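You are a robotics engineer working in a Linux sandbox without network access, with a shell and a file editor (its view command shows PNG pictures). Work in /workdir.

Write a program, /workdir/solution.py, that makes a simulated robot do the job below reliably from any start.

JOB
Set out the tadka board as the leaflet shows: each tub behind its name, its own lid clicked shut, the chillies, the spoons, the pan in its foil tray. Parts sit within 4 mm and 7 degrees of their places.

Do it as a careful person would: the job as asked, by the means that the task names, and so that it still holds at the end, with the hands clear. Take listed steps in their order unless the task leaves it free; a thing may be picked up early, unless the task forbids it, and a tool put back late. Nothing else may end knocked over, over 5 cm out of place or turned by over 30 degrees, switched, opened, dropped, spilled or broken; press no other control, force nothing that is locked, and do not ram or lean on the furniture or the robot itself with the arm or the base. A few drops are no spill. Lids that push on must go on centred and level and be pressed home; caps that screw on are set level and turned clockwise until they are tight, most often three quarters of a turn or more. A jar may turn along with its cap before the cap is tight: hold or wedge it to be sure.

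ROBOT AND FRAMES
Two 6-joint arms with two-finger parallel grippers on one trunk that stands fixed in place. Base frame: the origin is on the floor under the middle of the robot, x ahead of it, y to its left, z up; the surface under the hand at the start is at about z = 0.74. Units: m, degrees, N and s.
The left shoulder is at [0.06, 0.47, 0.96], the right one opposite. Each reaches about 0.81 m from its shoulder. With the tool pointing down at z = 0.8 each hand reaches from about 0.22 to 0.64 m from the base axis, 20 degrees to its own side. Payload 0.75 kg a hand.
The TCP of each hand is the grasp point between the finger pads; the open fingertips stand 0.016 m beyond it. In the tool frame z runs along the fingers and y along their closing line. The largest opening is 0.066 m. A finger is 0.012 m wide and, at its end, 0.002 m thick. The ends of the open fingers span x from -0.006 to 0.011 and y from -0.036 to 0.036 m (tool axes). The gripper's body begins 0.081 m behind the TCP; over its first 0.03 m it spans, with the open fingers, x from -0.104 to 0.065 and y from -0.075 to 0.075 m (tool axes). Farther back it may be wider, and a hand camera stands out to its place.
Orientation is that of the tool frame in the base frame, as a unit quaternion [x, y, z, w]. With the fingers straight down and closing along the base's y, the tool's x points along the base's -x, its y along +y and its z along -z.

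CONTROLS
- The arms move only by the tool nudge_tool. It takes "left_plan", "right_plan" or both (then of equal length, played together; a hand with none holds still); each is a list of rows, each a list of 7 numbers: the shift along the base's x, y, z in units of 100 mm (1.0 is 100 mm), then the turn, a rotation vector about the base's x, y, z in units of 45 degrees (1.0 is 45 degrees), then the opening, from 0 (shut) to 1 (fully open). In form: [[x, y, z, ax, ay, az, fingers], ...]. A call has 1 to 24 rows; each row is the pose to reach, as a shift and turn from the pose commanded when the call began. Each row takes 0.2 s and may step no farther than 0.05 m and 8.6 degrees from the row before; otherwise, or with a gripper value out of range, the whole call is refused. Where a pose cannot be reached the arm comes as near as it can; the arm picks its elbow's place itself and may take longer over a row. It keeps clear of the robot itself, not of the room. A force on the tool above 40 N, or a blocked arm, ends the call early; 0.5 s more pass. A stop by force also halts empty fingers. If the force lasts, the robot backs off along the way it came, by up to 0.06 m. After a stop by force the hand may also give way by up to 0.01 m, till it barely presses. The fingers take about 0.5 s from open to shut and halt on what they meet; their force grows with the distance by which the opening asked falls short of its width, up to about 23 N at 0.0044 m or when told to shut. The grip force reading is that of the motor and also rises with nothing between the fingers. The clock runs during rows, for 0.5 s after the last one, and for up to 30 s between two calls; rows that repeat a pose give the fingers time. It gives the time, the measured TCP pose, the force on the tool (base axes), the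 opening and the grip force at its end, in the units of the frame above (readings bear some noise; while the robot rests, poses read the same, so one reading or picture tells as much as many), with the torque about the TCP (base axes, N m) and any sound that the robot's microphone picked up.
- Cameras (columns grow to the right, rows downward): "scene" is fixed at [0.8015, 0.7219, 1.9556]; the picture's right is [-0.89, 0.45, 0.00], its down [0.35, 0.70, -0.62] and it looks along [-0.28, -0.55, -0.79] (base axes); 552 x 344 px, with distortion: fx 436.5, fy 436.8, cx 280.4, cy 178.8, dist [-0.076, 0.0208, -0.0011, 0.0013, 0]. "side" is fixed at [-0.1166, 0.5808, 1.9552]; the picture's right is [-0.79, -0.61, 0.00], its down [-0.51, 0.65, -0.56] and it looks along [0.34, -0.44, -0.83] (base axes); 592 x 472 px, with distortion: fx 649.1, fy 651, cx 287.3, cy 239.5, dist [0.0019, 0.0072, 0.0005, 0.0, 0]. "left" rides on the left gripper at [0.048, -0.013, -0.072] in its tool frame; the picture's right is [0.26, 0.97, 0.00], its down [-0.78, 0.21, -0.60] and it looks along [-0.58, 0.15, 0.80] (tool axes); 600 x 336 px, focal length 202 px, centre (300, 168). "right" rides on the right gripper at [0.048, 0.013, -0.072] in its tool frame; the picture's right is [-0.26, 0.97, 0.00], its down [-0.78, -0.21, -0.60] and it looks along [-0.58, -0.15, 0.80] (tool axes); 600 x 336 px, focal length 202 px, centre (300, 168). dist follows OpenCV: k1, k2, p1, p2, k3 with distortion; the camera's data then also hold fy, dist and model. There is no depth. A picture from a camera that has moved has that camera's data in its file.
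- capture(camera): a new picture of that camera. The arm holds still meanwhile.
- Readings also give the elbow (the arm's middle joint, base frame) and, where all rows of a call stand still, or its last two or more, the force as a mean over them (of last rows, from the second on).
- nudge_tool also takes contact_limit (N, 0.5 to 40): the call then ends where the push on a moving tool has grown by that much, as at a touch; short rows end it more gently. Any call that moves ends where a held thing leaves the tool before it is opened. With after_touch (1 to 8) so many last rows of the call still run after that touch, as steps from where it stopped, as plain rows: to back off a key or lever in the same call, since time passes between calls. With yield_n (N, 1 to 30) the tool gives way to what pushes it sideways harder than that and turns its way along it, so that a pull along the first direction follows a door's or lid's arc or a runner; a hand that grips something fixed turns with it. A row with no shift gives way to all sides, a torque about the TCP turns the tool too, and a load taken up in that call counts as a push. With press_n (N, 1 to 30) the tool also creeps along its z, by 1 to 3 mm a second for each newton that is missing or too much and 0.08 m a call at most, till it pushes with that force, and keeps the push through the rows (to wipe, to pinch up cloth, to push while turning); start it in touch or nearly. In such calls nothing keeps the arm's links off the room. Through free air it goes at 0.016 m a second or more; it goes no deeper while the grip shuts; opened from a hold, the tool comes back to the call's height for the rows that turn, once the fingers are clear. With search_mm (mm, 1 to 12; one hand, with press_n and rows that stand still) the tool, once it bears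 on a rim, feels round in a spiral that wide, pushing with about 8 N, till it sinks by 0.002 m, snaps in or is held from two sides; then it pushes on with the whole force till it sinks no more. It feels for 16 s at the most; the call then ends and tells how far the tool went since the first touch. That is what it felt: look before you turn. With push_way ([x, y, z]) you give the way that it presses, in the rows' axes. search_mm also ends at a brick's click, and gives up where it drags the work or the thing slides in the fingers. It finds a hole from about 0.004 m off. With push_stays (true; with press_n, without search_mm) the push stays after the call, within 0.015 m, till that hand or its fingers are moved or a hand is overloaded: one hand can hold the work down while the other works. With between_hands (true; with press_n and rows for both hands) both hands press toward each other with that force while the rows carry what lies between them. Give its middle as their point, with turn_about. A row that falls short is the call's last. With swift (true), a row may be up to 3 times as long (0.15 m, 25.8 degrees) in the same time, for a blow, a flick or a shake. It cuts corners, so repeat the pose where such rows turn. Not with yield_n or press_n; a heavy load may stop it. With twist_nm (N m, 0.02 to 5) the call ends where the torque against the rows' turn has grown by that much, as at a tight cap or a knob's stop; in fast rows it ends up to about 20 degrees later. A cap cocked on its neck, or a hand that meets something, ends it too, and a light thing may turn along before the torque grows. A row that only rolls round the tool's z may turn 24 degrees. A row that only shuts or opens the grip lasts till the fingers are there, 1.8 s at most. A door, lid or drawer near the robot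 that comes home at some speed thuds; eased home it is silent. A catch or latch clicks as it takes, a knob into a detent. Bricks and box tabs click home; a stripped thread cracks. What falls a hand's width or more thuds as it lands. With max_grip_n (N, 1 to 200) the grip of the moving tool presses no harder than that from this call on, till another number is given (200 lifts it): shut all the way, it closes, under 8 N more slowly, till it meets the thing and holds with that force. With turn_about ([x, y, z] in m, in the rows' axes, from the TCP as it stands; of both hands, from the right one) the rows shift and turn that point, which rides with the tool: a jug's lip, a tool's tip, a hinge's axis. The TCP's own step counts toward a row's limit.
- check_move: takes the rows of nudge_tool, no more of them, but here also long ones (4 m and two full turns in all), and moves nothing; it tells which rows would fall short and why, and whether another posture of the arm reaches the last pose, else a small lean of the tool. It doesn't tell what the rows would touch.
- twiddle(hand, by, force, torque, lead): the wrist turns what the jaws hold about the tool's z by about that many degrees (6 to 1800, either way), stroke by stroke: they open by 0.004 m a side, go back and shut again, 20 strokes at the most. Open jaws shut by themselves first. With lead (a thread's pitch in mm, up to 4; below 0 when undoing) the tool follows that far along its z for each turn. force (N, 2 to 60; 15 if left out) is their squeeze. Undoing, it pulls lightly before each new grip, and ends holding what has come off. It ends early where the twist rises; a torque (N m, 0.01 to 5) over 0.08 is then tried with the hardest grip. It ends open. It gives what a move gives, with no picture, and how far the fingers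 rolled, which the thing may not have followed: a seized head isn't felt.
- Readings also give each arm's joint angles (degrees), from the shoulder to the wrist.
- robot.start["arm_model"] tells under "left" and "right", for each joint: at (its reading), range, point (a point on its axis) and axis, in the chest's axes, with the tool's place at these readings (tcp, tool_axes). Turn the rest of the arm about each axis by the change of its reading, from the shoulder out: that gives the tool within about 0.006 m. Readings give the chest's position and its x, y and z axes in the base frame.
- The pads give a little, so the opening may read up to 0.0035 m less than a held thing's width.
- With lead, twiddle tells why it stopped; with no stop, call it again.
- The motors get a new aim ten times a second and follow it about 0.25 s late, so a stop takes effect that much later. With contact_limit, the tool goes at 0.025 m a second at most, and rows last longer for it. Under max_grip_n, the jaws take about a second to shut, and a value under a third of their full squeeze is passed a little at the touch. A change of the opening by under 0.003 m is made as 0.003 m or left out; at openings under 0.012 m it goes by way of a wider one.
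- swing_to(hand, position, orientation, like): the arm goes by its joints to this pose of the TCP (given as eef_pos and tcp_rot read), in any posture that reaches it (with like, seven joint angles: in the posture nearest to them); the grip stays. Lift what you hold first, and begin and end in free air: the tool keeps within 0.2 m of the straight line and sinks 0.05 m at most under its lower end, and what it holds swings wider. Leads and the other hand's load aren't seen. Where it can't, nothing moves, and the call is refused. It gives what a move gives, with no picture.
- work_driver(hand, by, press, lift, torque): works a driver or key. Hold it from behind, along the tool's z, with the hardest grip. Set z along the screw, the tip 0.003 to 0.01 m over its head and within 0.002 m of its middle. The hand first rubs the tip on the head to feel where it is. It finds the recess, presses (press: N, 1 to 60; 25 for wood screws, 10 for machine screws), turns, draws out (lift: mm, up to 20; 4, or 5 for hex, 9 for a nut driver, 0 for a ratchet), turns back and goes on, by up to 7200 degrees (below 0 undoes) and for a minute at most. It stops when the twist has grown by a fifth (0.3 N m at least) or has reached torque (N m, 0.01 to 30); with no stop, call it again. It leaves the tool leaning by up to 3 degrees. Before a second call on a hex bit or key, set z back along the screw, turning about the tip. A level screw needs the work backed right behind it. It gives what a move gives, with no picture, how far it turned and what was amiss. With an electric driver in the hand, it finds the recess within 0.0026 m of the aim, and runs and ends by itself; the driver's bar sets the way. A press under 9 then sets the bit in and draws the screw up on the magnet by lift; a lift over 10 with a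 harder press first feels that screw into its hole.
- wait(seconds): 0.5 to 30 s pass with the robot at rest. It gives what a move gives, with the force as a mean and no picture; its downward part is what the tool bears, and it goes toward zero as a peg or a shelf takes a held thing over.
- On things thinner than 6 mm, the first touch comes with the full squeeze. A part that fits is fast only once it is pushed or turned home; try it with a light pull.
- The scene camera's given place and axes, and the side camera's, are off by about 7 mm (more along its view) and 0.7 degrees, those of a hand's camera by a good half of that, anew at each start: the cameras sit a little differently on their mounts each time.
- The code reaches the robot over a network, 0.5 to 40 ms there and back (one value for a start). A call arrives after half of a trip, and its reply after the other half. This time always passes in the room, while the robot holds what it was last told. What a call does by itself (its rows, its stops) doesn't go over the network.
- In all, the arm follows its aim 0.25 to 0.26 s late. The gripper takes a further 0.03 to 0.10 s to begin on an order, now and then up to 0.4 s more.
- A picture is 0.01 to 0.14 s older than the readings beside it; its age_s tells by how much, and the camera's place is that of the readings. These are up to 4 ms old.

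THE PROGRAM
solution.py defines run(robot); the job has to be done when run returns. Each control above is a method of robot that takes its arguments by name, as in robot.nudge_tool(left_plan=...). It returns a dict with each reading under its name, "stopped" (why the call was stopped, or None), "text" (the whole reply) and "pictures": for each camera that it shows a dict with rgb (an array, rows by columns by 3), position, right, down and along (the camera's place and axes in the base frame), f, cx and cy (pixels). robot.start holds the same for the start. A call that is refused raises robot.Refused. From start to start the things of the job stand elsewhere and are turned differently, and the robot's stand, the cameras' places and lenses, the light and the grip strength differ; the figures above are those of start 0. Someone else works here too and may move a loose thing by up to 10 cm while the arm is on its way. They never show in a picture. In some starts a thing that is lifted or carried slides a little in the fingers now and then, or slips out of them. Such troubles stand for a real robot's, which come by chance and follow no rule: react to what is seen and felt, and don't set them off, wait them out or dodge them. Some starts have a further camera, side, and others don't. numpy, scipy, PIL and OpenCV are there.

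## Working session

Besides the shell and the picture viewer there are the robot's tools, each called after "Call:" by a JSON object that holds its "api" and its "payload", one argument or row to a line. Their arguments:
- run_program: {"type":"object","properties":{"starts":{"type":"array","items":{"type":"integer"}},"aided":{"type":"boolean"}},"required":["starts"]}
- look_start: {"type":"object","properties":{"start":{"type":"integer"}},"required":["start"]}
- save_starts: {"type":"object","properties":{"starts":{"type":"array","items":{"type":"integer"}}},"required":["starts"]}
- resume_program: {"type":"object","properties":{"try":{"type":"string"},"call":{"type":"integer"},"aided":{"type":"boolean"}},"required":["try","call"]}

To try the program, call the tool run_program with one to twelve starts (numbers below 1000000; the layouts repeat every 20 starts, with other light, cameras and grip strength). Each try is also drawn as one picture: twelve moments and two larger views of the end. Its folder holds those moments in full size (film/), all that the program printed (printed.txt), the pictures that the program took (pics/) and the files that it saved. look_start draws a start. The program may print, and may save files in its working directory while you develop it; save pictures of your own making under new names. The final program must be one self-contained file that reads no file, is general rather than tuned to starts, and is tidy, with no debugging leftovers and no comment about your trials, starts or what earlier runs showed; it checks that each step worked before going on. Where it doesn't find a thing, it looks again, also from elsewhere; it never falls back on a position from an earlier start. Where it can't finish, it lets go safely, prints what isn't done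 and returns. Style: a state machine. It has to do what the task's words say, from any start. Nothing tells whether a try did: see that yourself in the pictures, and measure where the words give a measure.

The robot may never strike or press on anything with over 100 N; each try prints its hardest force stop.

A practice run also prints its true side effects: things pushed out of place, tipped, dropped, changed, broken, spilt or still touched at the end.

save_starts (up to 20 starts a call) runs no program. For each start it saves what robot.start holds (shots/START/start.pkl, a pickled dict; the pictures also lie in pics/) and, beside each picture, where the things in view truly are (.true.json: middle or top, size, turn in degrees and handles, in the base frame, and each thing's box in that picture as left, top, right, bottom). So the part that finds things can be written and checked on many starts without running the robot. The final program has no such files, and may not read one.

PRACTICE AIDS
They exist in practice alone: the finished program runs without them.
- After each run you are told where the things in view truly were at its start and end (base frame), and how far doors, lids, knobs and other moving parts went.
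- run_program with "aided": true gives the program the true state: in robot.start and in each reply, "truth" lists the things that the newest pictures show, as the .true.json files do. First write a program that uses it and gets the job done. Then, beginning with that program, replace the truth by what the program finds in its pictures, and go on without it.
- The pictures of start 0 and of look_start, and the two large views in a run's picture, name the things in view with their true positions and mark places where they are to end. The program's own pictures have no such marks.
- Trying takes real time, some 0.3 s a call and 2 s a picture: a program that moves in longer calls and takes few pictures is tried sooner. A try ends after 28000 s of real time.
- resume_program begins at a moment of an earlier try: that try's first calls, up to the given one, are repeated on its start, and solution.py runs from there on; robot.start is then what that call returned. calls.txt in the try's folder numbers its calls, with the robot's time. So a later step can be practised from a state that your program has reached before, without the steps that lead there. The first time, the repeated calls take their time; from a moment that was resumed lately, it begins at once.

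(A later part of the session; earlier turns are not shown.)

View /workdir/view/s0_side.png

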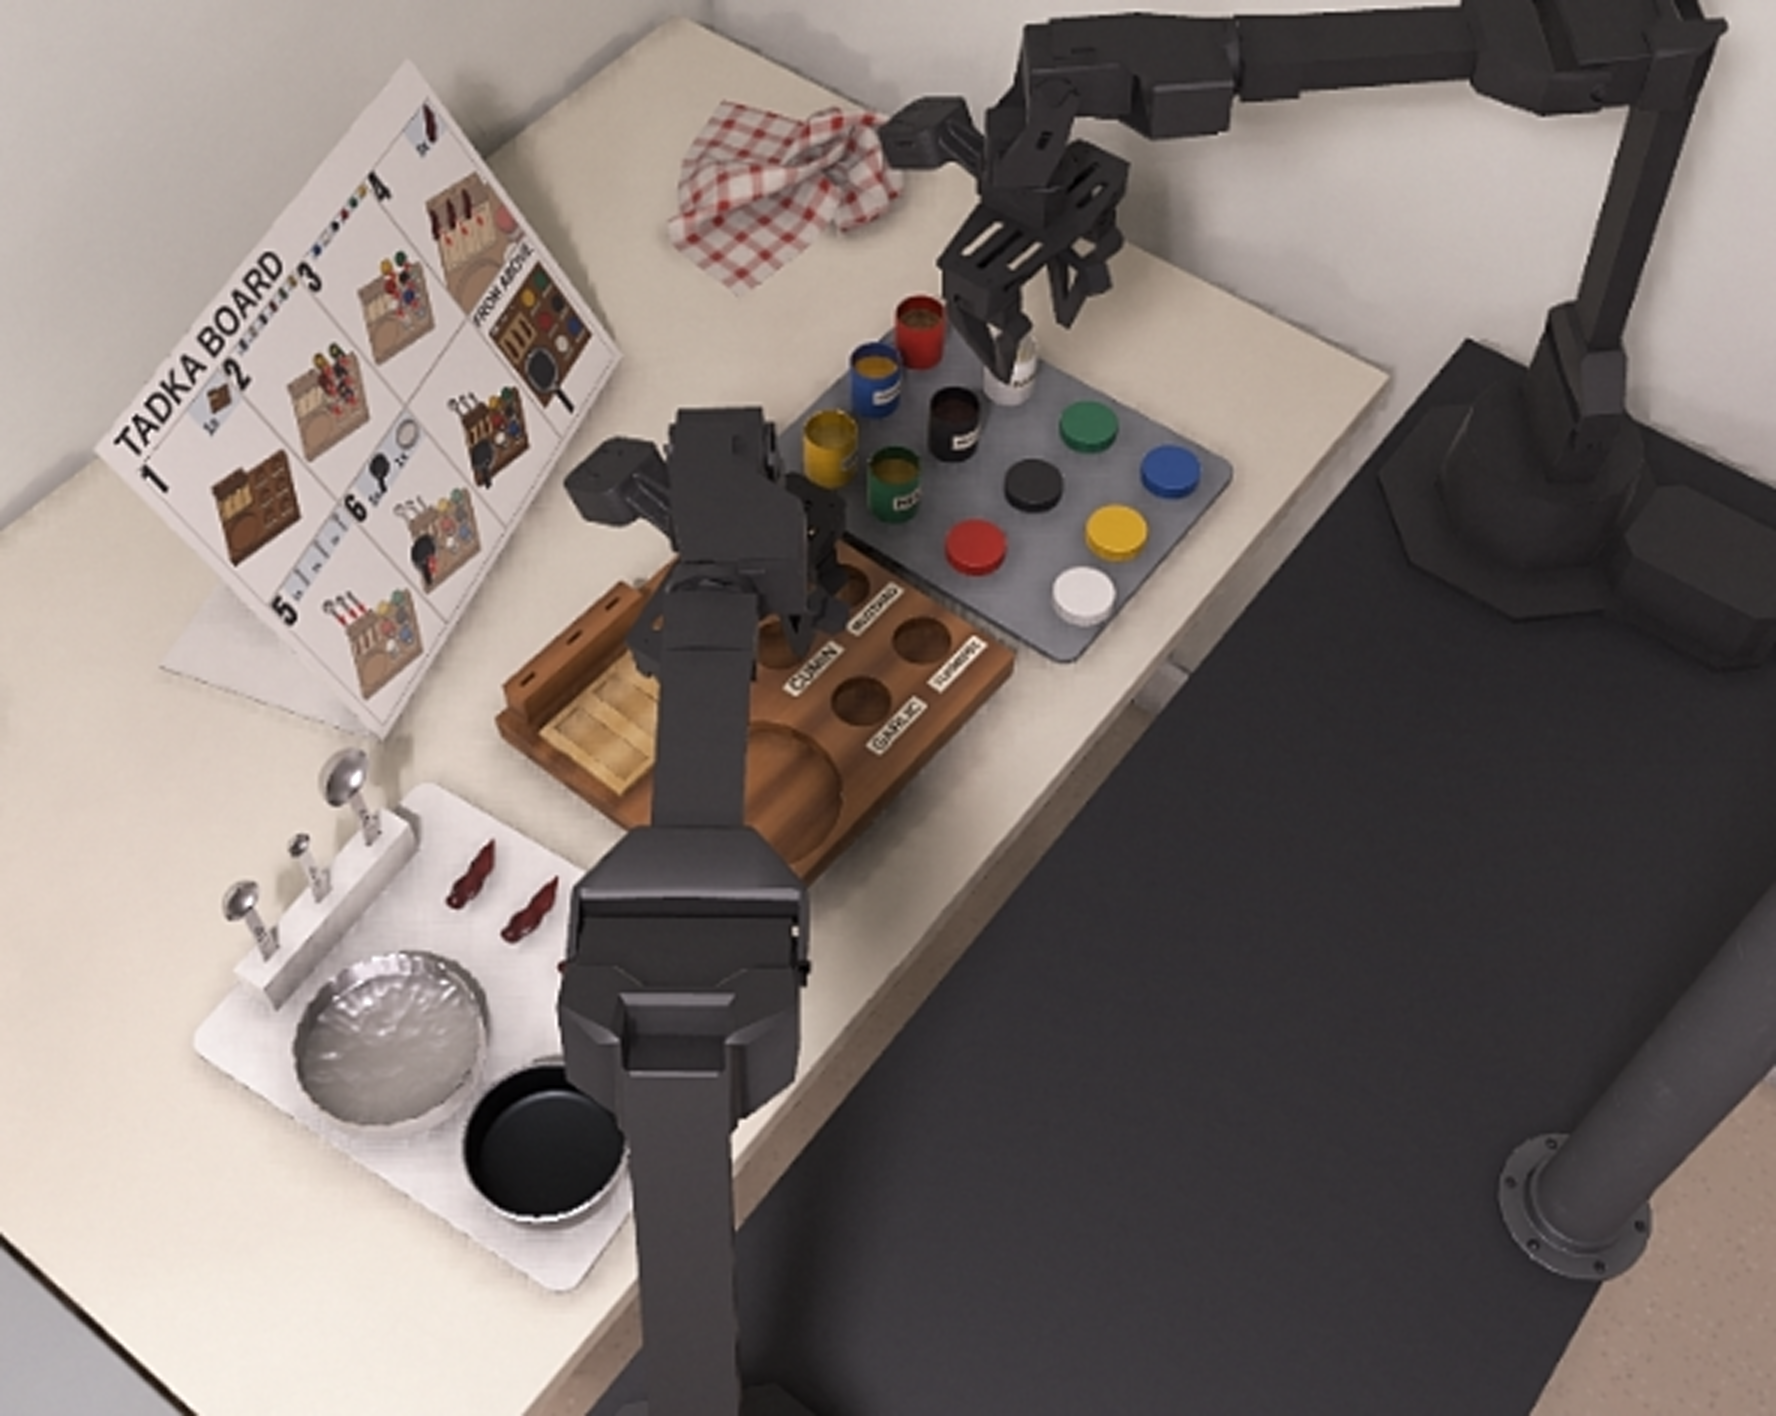

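View /workdir/view/s0_left.png

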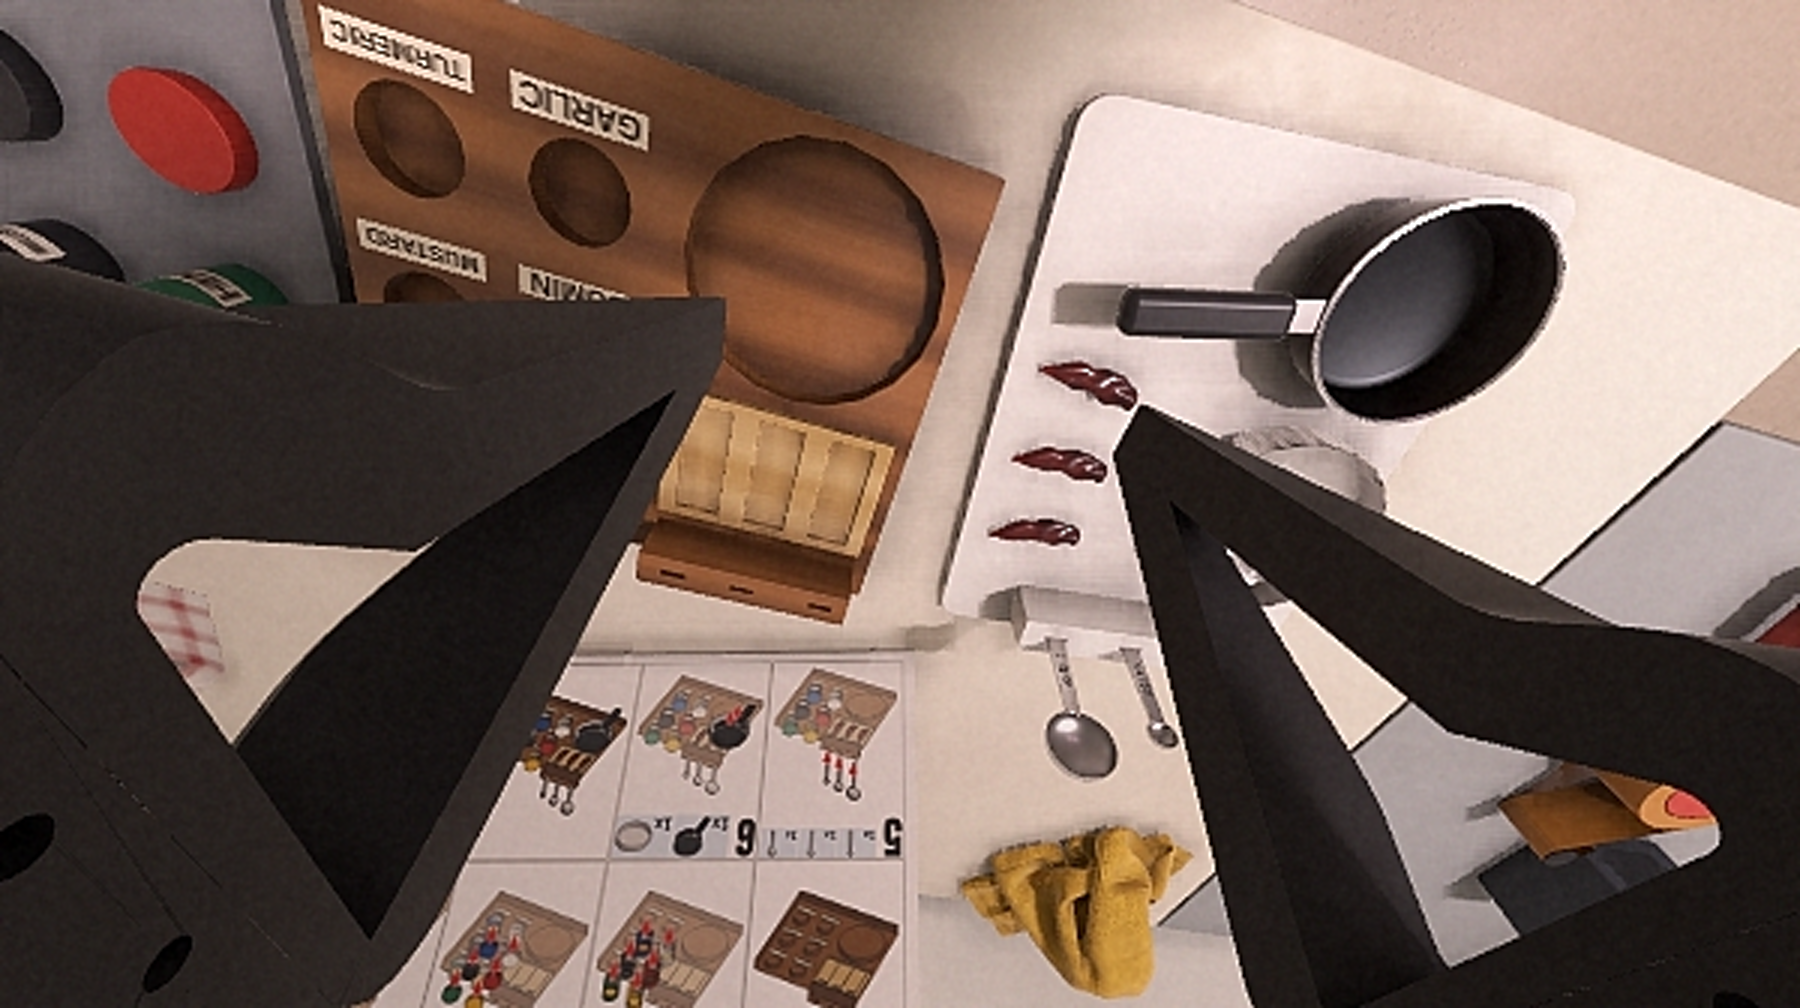

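View /workdir/view/s0_right.png

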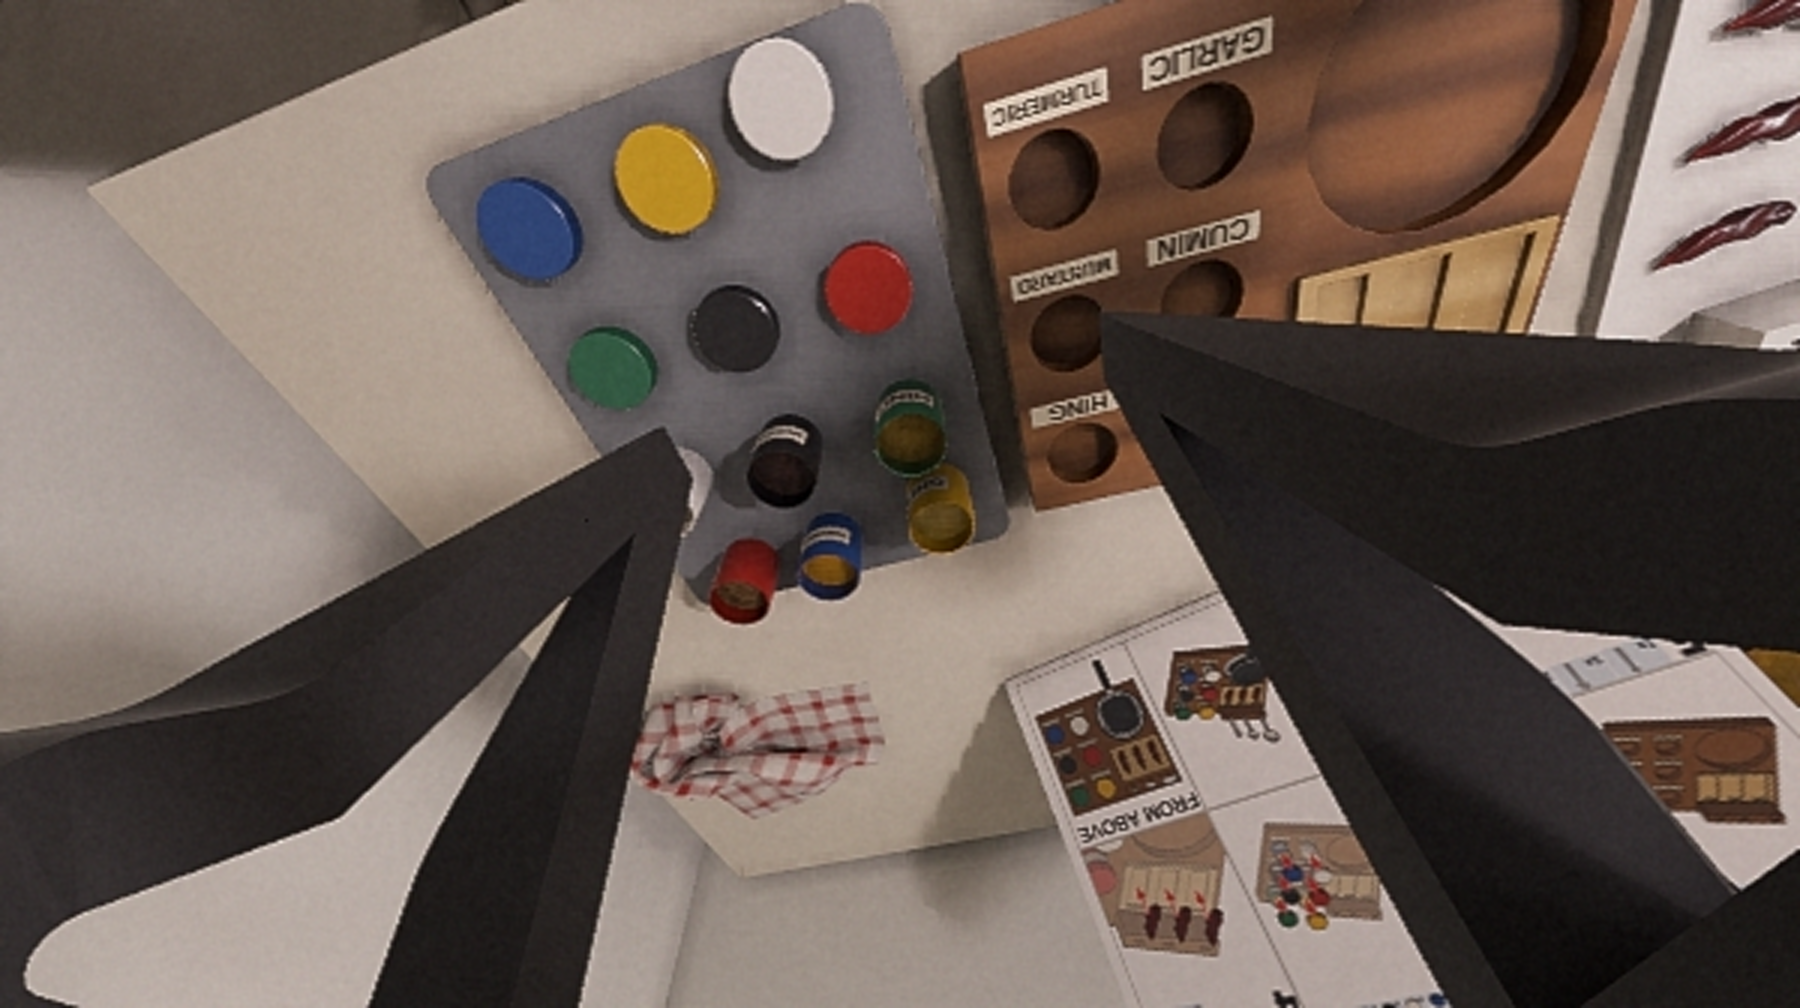

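```bash
cd /workdir; python3 -c "
import sys; sys.path.insert(0,'tools')
from mont import *
for k in range(0,20,6):
    ims=[load(s)['pictures']['side']['rgb'] for s in range(k,min(k+6,20))]
    while len(ims)<6: ims.append(np.zeros_like(ims[0]))
    save(f'sides{k}',np.vstack([np.hstack(ims[:3]),np.hstack(ims[3:])]))
"
python3 - <<'E'
import json,glob
for s in range(20):
    th={}
    for f in glob.glob(f'/workdir/shots/{s}/pics/*.true.json'):
        for t in json.load(open(f))['things']:
            th[(t['name'],tuple(t['centre']))]=t
    print('---',s)
    print('; '.join(f"{t['name'].replace(' tub','').replace('whole ','')} {t['centre'][0]:.3f},{t['centre'][1]:.3f} y{t['yaw']:.0f}" for t in th.values()))
    if s<3: print({t['name']:t['size'] for t in th.values()})
E
```

```text
--- 0
tadka board 0.444,-0.033 y-92; ghee 0.540,-0.243 y-62; hing 0.477,-0.245 y-90; cumin 0.560,-0.391 y8; mustard 0.477,-0.325 y-90; garlic 0.477,-0.405 y-90; turmeric 0.557,-0.325 y-90; large ghee spoon 0.573,0.240 y-85; medium cumin spoon 0.561,0.344 y-85; small hing spoon 0.563,0.292 y-85; foil drip tray 0.455,0.338 y-85; black tadka pan 0.333,0.282 y-77; chilli 0.401,0.198 y-94; chilli 0.453,0.203 y-85; chilli 0.505,0.207 y-76; yellow lid 0.317,-0.325 y90
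{'tadka board': [0.29, 0.26, 0.062], 'ghee tub': [0.042, 0.042, 0.048], 'hing tub': [0.042, 0.042, 0.048], 'cumin tub': [0.042, 0.042, 0.048], 'mustard tub': [0.042, 0.042, 0.048], 'garlic tub': [0.042, 0.042, 0.048], 'turmeric tub': [0.042, 0.042, 0.048], 'large ghee spoon': [0.042, 0.015, 0.13], 'medium cumin spoon': [0.029, 0.011, 0.117], 'small hing spoon': [0.018, 0.007, 0.106], 'foil drip tray': [0.122, 0.122, 0.027], 'black tadka pan': [0.201, 0.106, 0.043], 'whole chilli': [0.06, 0.02, 0.012], 'yellow lid': [0.048, 0.048, 0.013]}
--- 1
tadka board 0.483,0.030 y-87; ghee 0.607,-0.195 y-90; hing 0.527,-0.195 y-90; cumin 0.607,-0.355 y-90; mustard 0.527,-0.275 y-90; garlic 0.539,-0.364 y158; turmeric 0.596,-0.288 y118; large ghee spoon 0.609,0.313 y-92; medium cumin spoon 0.610,0.417 y-92; small hing spoon 0.606,0.366 y-92; foil drip tray 0.505,0.426 y-92; black tadka pan 0.377,0.386 y-84; chilli 0.433,0.294 y-101; chilli 0.485,0.291 y-92; chilli 0.538,0.289 y-83; yellow lid 0.367,-0.275 y90
{'tadka board': [0.29, 0.26, 0.062], 'ghee tub': [0.042, 0.042, 0.048], 'hing tub': [0.042, 0.042, 0.048], 'cumin tub': [0.042, 0.042, 0.048], 'mustard tub': [0.042, 0.042, 0.048], 'garlic tub': [0.042, 0.042, 0.048], 'turmeric tub': [0.042, 0.042, 0.048], 'large ghee spoon': [0.042, 0.015, 0.13], 'medium cumin spoon': [0.029, 0.011, 0.117], 'small hing spoon': [0.018, 0.007, 0.106], 'foil drip tray': [0.122, 0.122, 0.027], 'black tadka pan': [0.201, 0.106, 0.043], 'whole chilli': [0.06, 0.02, 0.012], 'yellow lid': [0.048, 0.048, 0.013]}
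--- 2
tadka board 0.525,0.026 y-90; ghee 0.617,-0.189 y-91; hing 0.537,-0.188 y-91; cumin 0.628,-0.352 y-24; mustard 0.518,-0.266 y-79; garlic 0.532,-0.335 y97; turmeric 0.615,-0.269 y-91; large ghee spoon 0.626,0.305 y-85; medium cumin spoon 0.614,0.408 y-85; small hing spoon 0.617,0.356 y-85; foil drip tray 0.509,0.403 y-85; black tadka pan 0.387,0.347 y-77; chilli 0.454,0.263 y-94; chilli 0.506,0.267 y-85; chilli 0.559,0.272 y-76; yellow lid 0.375,-0.265 y89
{'tadka board': [0.29, 0.26, 0.062], 'ghee tub': [0.042, 0.042, 0.048], 'hing tub': [0.042, 0.042, 0.048], 'cumin tub': [0.042, 0.042, 0.048], 'mustard tub': [0.042, 0.042, 0.048], 'garlic tub': [0.042, 0.042, 0.048], 'turmeric tub': [0.042, 0.042, 0.048], 'large ghee spoon': [0.042, 0.015, 0.13], 'medium cumin spoon': [0.029, 0.011, 0.117], 'small hing spoon': [0.018, 0.007, 0.106], 'foil drip tray': [0.122, 0.122, 0.027], 'black tadka pan': [0.201, 0.106, 0.043], 'whole chilli': [0.06, 0.02, 0.012], 'yellow lid': [0.048, 0.048, 0.013]}
--- 3
tadka board 0.540,0.015 y-90; ghee 0.597,-0.182 y69; hing 0.517,-0.190 y-26; cumin 0.607,-0.355 y-90; mustard 0.527,-0.275 y-90; garlic 0.527,-0.355 y-90; turmeric 0.607,-0.275 y-90; large ghee spoon 0.617,0.270 y-88; medium cumin spoon 0.611,0.374 y-88; small hing spoon 0.610,0.322 y-88; foil drip tray 0.505,0.375 y-88; black tadka pan 0.380,0.326 y-80; chilli 0.443,0.238 y-97; chilli 0.495,0.239 y-88; chilli 0.548,0.241 y-79; yellow lid 0.380,-0.278 y94
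--- 4
tadka board 0.483,-0.023 y-88; ghee 0.545,-0.250 y-92; hing 0.465,-0.247 y-92; cumin 0.541,-0.409 y-92; mustard 0.454,-0.319 y-154; garlic 0.461,-0.407 y-92; turmeric 0.543,-0.329 y-92; large ghee spoon 0.563,0.216 y-93; medium cumin spoon 0.566,0.320 y-93; small hing spoon 0.561,0.269 y-93; foil drip tray 0.460,0.330 y-93; black tadka pan 0.332,0.292 y-85; chilli 0.387,0.199 y-102; chilli 0.439,0.196 y-93; chilli 0.491,0.193 y-84; yellow lid 0.303,-0.323 y88
--- 5
tadka board 0.411,0.019 y-88; ghee 0.557,-0.195 y-90; hing 0.477,-0.195 y-90; cumin 0.557,-0.355 y-90; mustard 0.477,-0.275 y-90; garlic 0.476,-0.341 y32; turmeric 0.568,-0.278 y163; large ghee spoon 0.576,0.284 y-89; medium cumin spoon 0.571,0.388 y-89; small hing spoon 0.570,0.336 y-89; foil drip tray 0.466,0.390 y-89; black tadka pan 0.340,0.344 y-81; chilli 0.401,0.255 y-98; chilli 0.454,0.255 y-89; chilli 0.506,0.256 y-80; yellow lid 0.317,-0.275 y90
--- 6
tadka board 0.569,-0.021 y176; ghee 0.672,-0.231 y-33; hing 0.577,-0.245 y-90; cumin 0.657,-0.405 y-90; mustard 0.577,-0.325 y-90; garlic 0.577,-0.405 y-90; turmeric 0.656,-0.338 y-123; large ghee spoon 0.674,0.265 y-90; medium cumin spoon 0.672,0.369 y-90; small hing spoon 0.669,0.317 y-90; foil drip tray 0.566,0.373 y-90; black tadka pan 0.440,0.329 y-82; chilli 0.499,0.239 y-99; chilli 0.552,0.238 y-90; chilli 0.604,0.238 y-81; yellow lid 0.417,-0.325 y90
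--- 7
tadka board 0.439,0.025 y-89; ghee 0.557,-0.203 y-93; hing 0.469,-0.184 y-69; cumin 0.548,-0.363 y-93; mustard 0.473,-0.279 y-93; garlic 0.469,-0.359 y-93; turmeric 0.553,-0.283 y-93; large ghee spoon 0.556,0.291 y-88; medium cumin spoon 0.550,0.395 y-88; small hing spoon 0.549,0.343 y-88; foil drip tray 0.445,0.396 y-88; black tadka pan 0.320,0.347 y-80; chilli 0.382,0.259 y-97; chilli 0.434,0.260 y-88; chilli 0.487,0.262 y-79; yellow lid 0.313,-0.270 y87
--- 8
tadka board 0.479,-0.021 y-90; ghee 0.557,-0.245 y-90; hing 0.497,-0.230 y-161; cumin 0.572,-0.411 y138; mustard 0.477,-0.325 y-90; garlic 0.477,-0.405 y-90; turmeric 0.573,-0.311 y171; large ghee spoon 0.567,0.215 y-94; medium cumin spoon 0.572,0.319 y-94; small hing spoon 0.566,0.267 y-94; foil drip tray 0.467,0.331 y-94; black tadka pan 0.337,0.296 y-86; chilli 0.390,0.202 y-103; chilli 0.443,0.198 y-94; chilli 0.495,0.194 y-85; yellow lid 0.317,-0.325 y90
--- 9
tadka board 0.510,-0.031 y-88; ghee 0.607,-0.245 y-90; hing 0.527,-0.245 y-90; cumin 0.607,-0.405 y-90; mustard 0.527,-0.325 y-90; garlic 0.527,-0.405 y-90; turmeric 0.592,-0.314 y-94; large ghee spoon 0.622,0.219 y-94; medium cumin spoon 0.625,0.323 y-94; small hing spoon 0.620,0.271 y-94; foil drip tray 0.520,0.333 y-94; black tadka pan 0.391,0.296 y-86; chilli 0.446,0.203 y-103; chilli 0.498,0.199 y-94; chilli 0.555,0.190 y117; yellow lid 0.367,-0.325 y90
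--- 10
tadka board 0.585,-0.076 y-94; ghee 0.654,-0.299 y-89; hing 0.574,-0.300 y-89; cumin 0.656,-0.459 y-89; mustard 0.556,-0.369 y102; garlic 0.576,-0.460 y-89; turmeric 0.655,-0.379 y-89; large ghee spoon 0.679,0.189 y-87; medium cumin spoon 0.670,0.293 y-87; small hing spoon 0.671,0.241 y-87; foil drip tray 0.564,0.291 y-87; black tadka pan 0.441,0.239 y-79; chilli 0.505,0.153 y-96; chilli 0.558,0.155 y-87; chilli 0.610,0.158 y-78; yellow lid 0.415,-0.381 y91
--- 11
tadka board 0.455,-0.073 y-90; ghee 0.579,-0.280 y-90; hing 0.499,-0.280 y-90; cumin 0.579,-0.440 y-90; mustard 0.499,-0.360 y-90; garlic 0.499,-0.440 y-90; turmeric 0.579,-0.360 y-90; large ghee spoon 0.559,0.217 y-88; medium cumin spoon 0.553,0.320 y-88; small hing spoon 0.553,0.268 y-88; foil drip tray 0.447,0.321 y-88; black tadka pan 0.323,0.271 y-80; chilli 0.386,0.183 y-97; chilli 0.438,0.185 y-88; chilli 0.491,0.187 y-79; yellow lid 0.349,-0.349 y-90
--- 12
tadka board 0.529,0.029 y-94; ghee 0.668,-0.198 y-90; hing 0.588,-0.198 y-90; cumin 0.654,-0.344 y-86; mustard 0.597,-0.271 y-52; garlic 0.574,-0.363 y16; turmeric 0.667,-0.278 y-90; large ghee spoon 0.654,0.281 y-90; medium cumin spoon 0.651,0.385 y-90; small hing spoon 0.649,0.333 y-90; foil drip tray 0.545,0.388 y-90; black tadka pan 0.419,0.343 y-82; chilli 0.479,0.253 y-99; chilli 0.532,0.253 y-90; chilli 0.584,0.253 y-81; yellow lid 0.427,-0.277 y90
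--- 13
tadka board 0.464,0.018 y-93; ghee 0.557,-0.195 y-90; hing 0.477,-0.195 y-90; cumin 0.576,-0.364 y-120; mustard 0.477,-0.275 y-90; garlic 0.477,-0.355 y-90; turmeric 0.566,-0.260 y-47; large ghee spoon 0.580,0.288 y-89; medium cumin spoon 0.574,0.392 y-89; small hing spoon 0.573,0.340 y-89; foil drip tray 0.469,0.394 y-89; black tadka pan 0.344,0.346 y-81; chilli 0.405,0.258 y-98; chilli 0.458,0.259 y-89; chilli 0.510,0.260 y-80; yellow lid 0.317,-0.275 y90
--- 14
tadka board 0.441,0.026 y-2; ghee 0.588,-0.182 y-163; hing 0.492,-0.180 y-87; cumin 0.579,-0.336 y-87; mustard 0.495,-0.260 y-87; garlic 0.499,-0.339 y-87; turmeric 0.575,-0.256 y-87; large ghee spoon 0.569,0.281 y-84; medium cumin spoon 0.556,0.385 y-84; small hing spoon 0.559,0.333 y-84; foil drip tray 0.451,0.378 y-84; black tadka pan 0.330,0.321 y-76; chilli 0.398,0.237 y-93; chilli 0.450,0.242 y-84; chilli 0.502,0.247 y-75; yellow lid 0.328,-0.286 y96
--- 15
tadka board 0.509,0.029 y-86; ghee 0.568,-0.183 y162; hing 0.482,-0.184 y76; cumin 0.557,-0.355 y-90; mustard 0.483,-0.262 y36; garlic 0.477,-0.355 y-90; turmeric 0.557,-0.275 y-90; large ghee spoon 0.694,0.278 y-78; medium cumin spoon 0.571,0.388 y-92; small hing spoon 0.567,0.336 y-92; foil drip tray 0.466,0.396 y-92; black tadka pan 0.338,0.355 y-84; chilli 0.395,0.263 y-101; chilli 0.447,0.261 y-92; chilli 0.500,0.259 y-83; yellow lid 0.317,-0.275 y90
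--- 16
tadka board 0.468,0.032 y-89; ghee 0.568,-0.199 y-91; hing 0.469,-0.200 y-169; cumin 0.564,-0.359 y-91; mustard 0.486,-0.278 y-91; garlic 0.484,-0.357 y-91; turmeric 0.557,-0.266 y49; large ghee spoon 0.552,0.276 y-91; medium cumin spoon 0.551,0.380 y-91; small hing spoon 0.548,0.328 y-91; foil drip tray 0.445,0.385 y-91; black tadka pan 0.318,0.342 y-83; chilli 0.377,0.252 y-100; chilli 0.429,0.251 y-91; chilli 0.482,0.250 y-82; yellow lid 0.326,-0.274 y89
--- 17
tadka board 0.485,-0.030 y-93; ghee 0.607,-0.245 y-90; hing 0.533,-0.255 y-15; cumin 0.607,-0.405 y-90; mustard 0.527,-0.325 y-90; garlic 0.527,-0.405 y-90; turmeric 0.618,-0.327 y-98; large ghee spoon 0.621,0.260 y-87; medium cumin spoon 0.612,0.364 y-87; small hing spoon 0.612,0.312 y-87; foil drip tray 0.506,0.361 y-87; black tadka pan 0.383,0.309 y-79; chilli 0.448,0.223 y-96; chilli 0.510,0.220 y-98; chilli 0.552,0.229 y-78; yellow lid 0.367,-0.325 y90
--- 18
tadka board 0.511,-0.027 y-92; ghee 0.557,-0.245 y-90; hing 0.477,-0.245 y-90; cumin 0.557,-0.405 y-90; mustard 0.477,-0.325 y-90; garlic 0.494,-0.408 y-97; turmeric 0.557,-0.325 y-90; large ghee spoon 0.566,0.266 y-89; medium cumin spoon 0.562,0.370 y-89; small hing spoon 0.561,0.318 y-89; foil drip tray 0.456,0.372 y-89; black tadka pan 0.331,0.325 y-81; chilli 0.392,0.236 y-98; chilli 0.445,0.237 y-89; chilli 0.497,0.238 y-80; yellow lid 0.300,-0.312 y110
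--- 19
tadka board 0.433,-0.080 y-92; ghee 0.557,-0.295 y-90; hing 0.484,-0.312 y102; cumin 0.567,-0.465 y152; mustard 0.477,-0.375 y-90; garlic 0.482,-0.444 y-144; turmeric 0.557,-0.375 y-90; large ghee spoon 0.581,0.171 y-88; medium cumin spoon 0.575,0.275 y-88; small hing spoon 0.574,0.223 y-88; foil drip tray 0.469,0.275 y-88; black tadka pan 0.344,0.226 y-80; chilli 0.407,0.138 y-97; chilli 0.460,0.140 y-88; chilli 0.512,0.142 y-79; yellow lid 0.317,-0.375 y90
```

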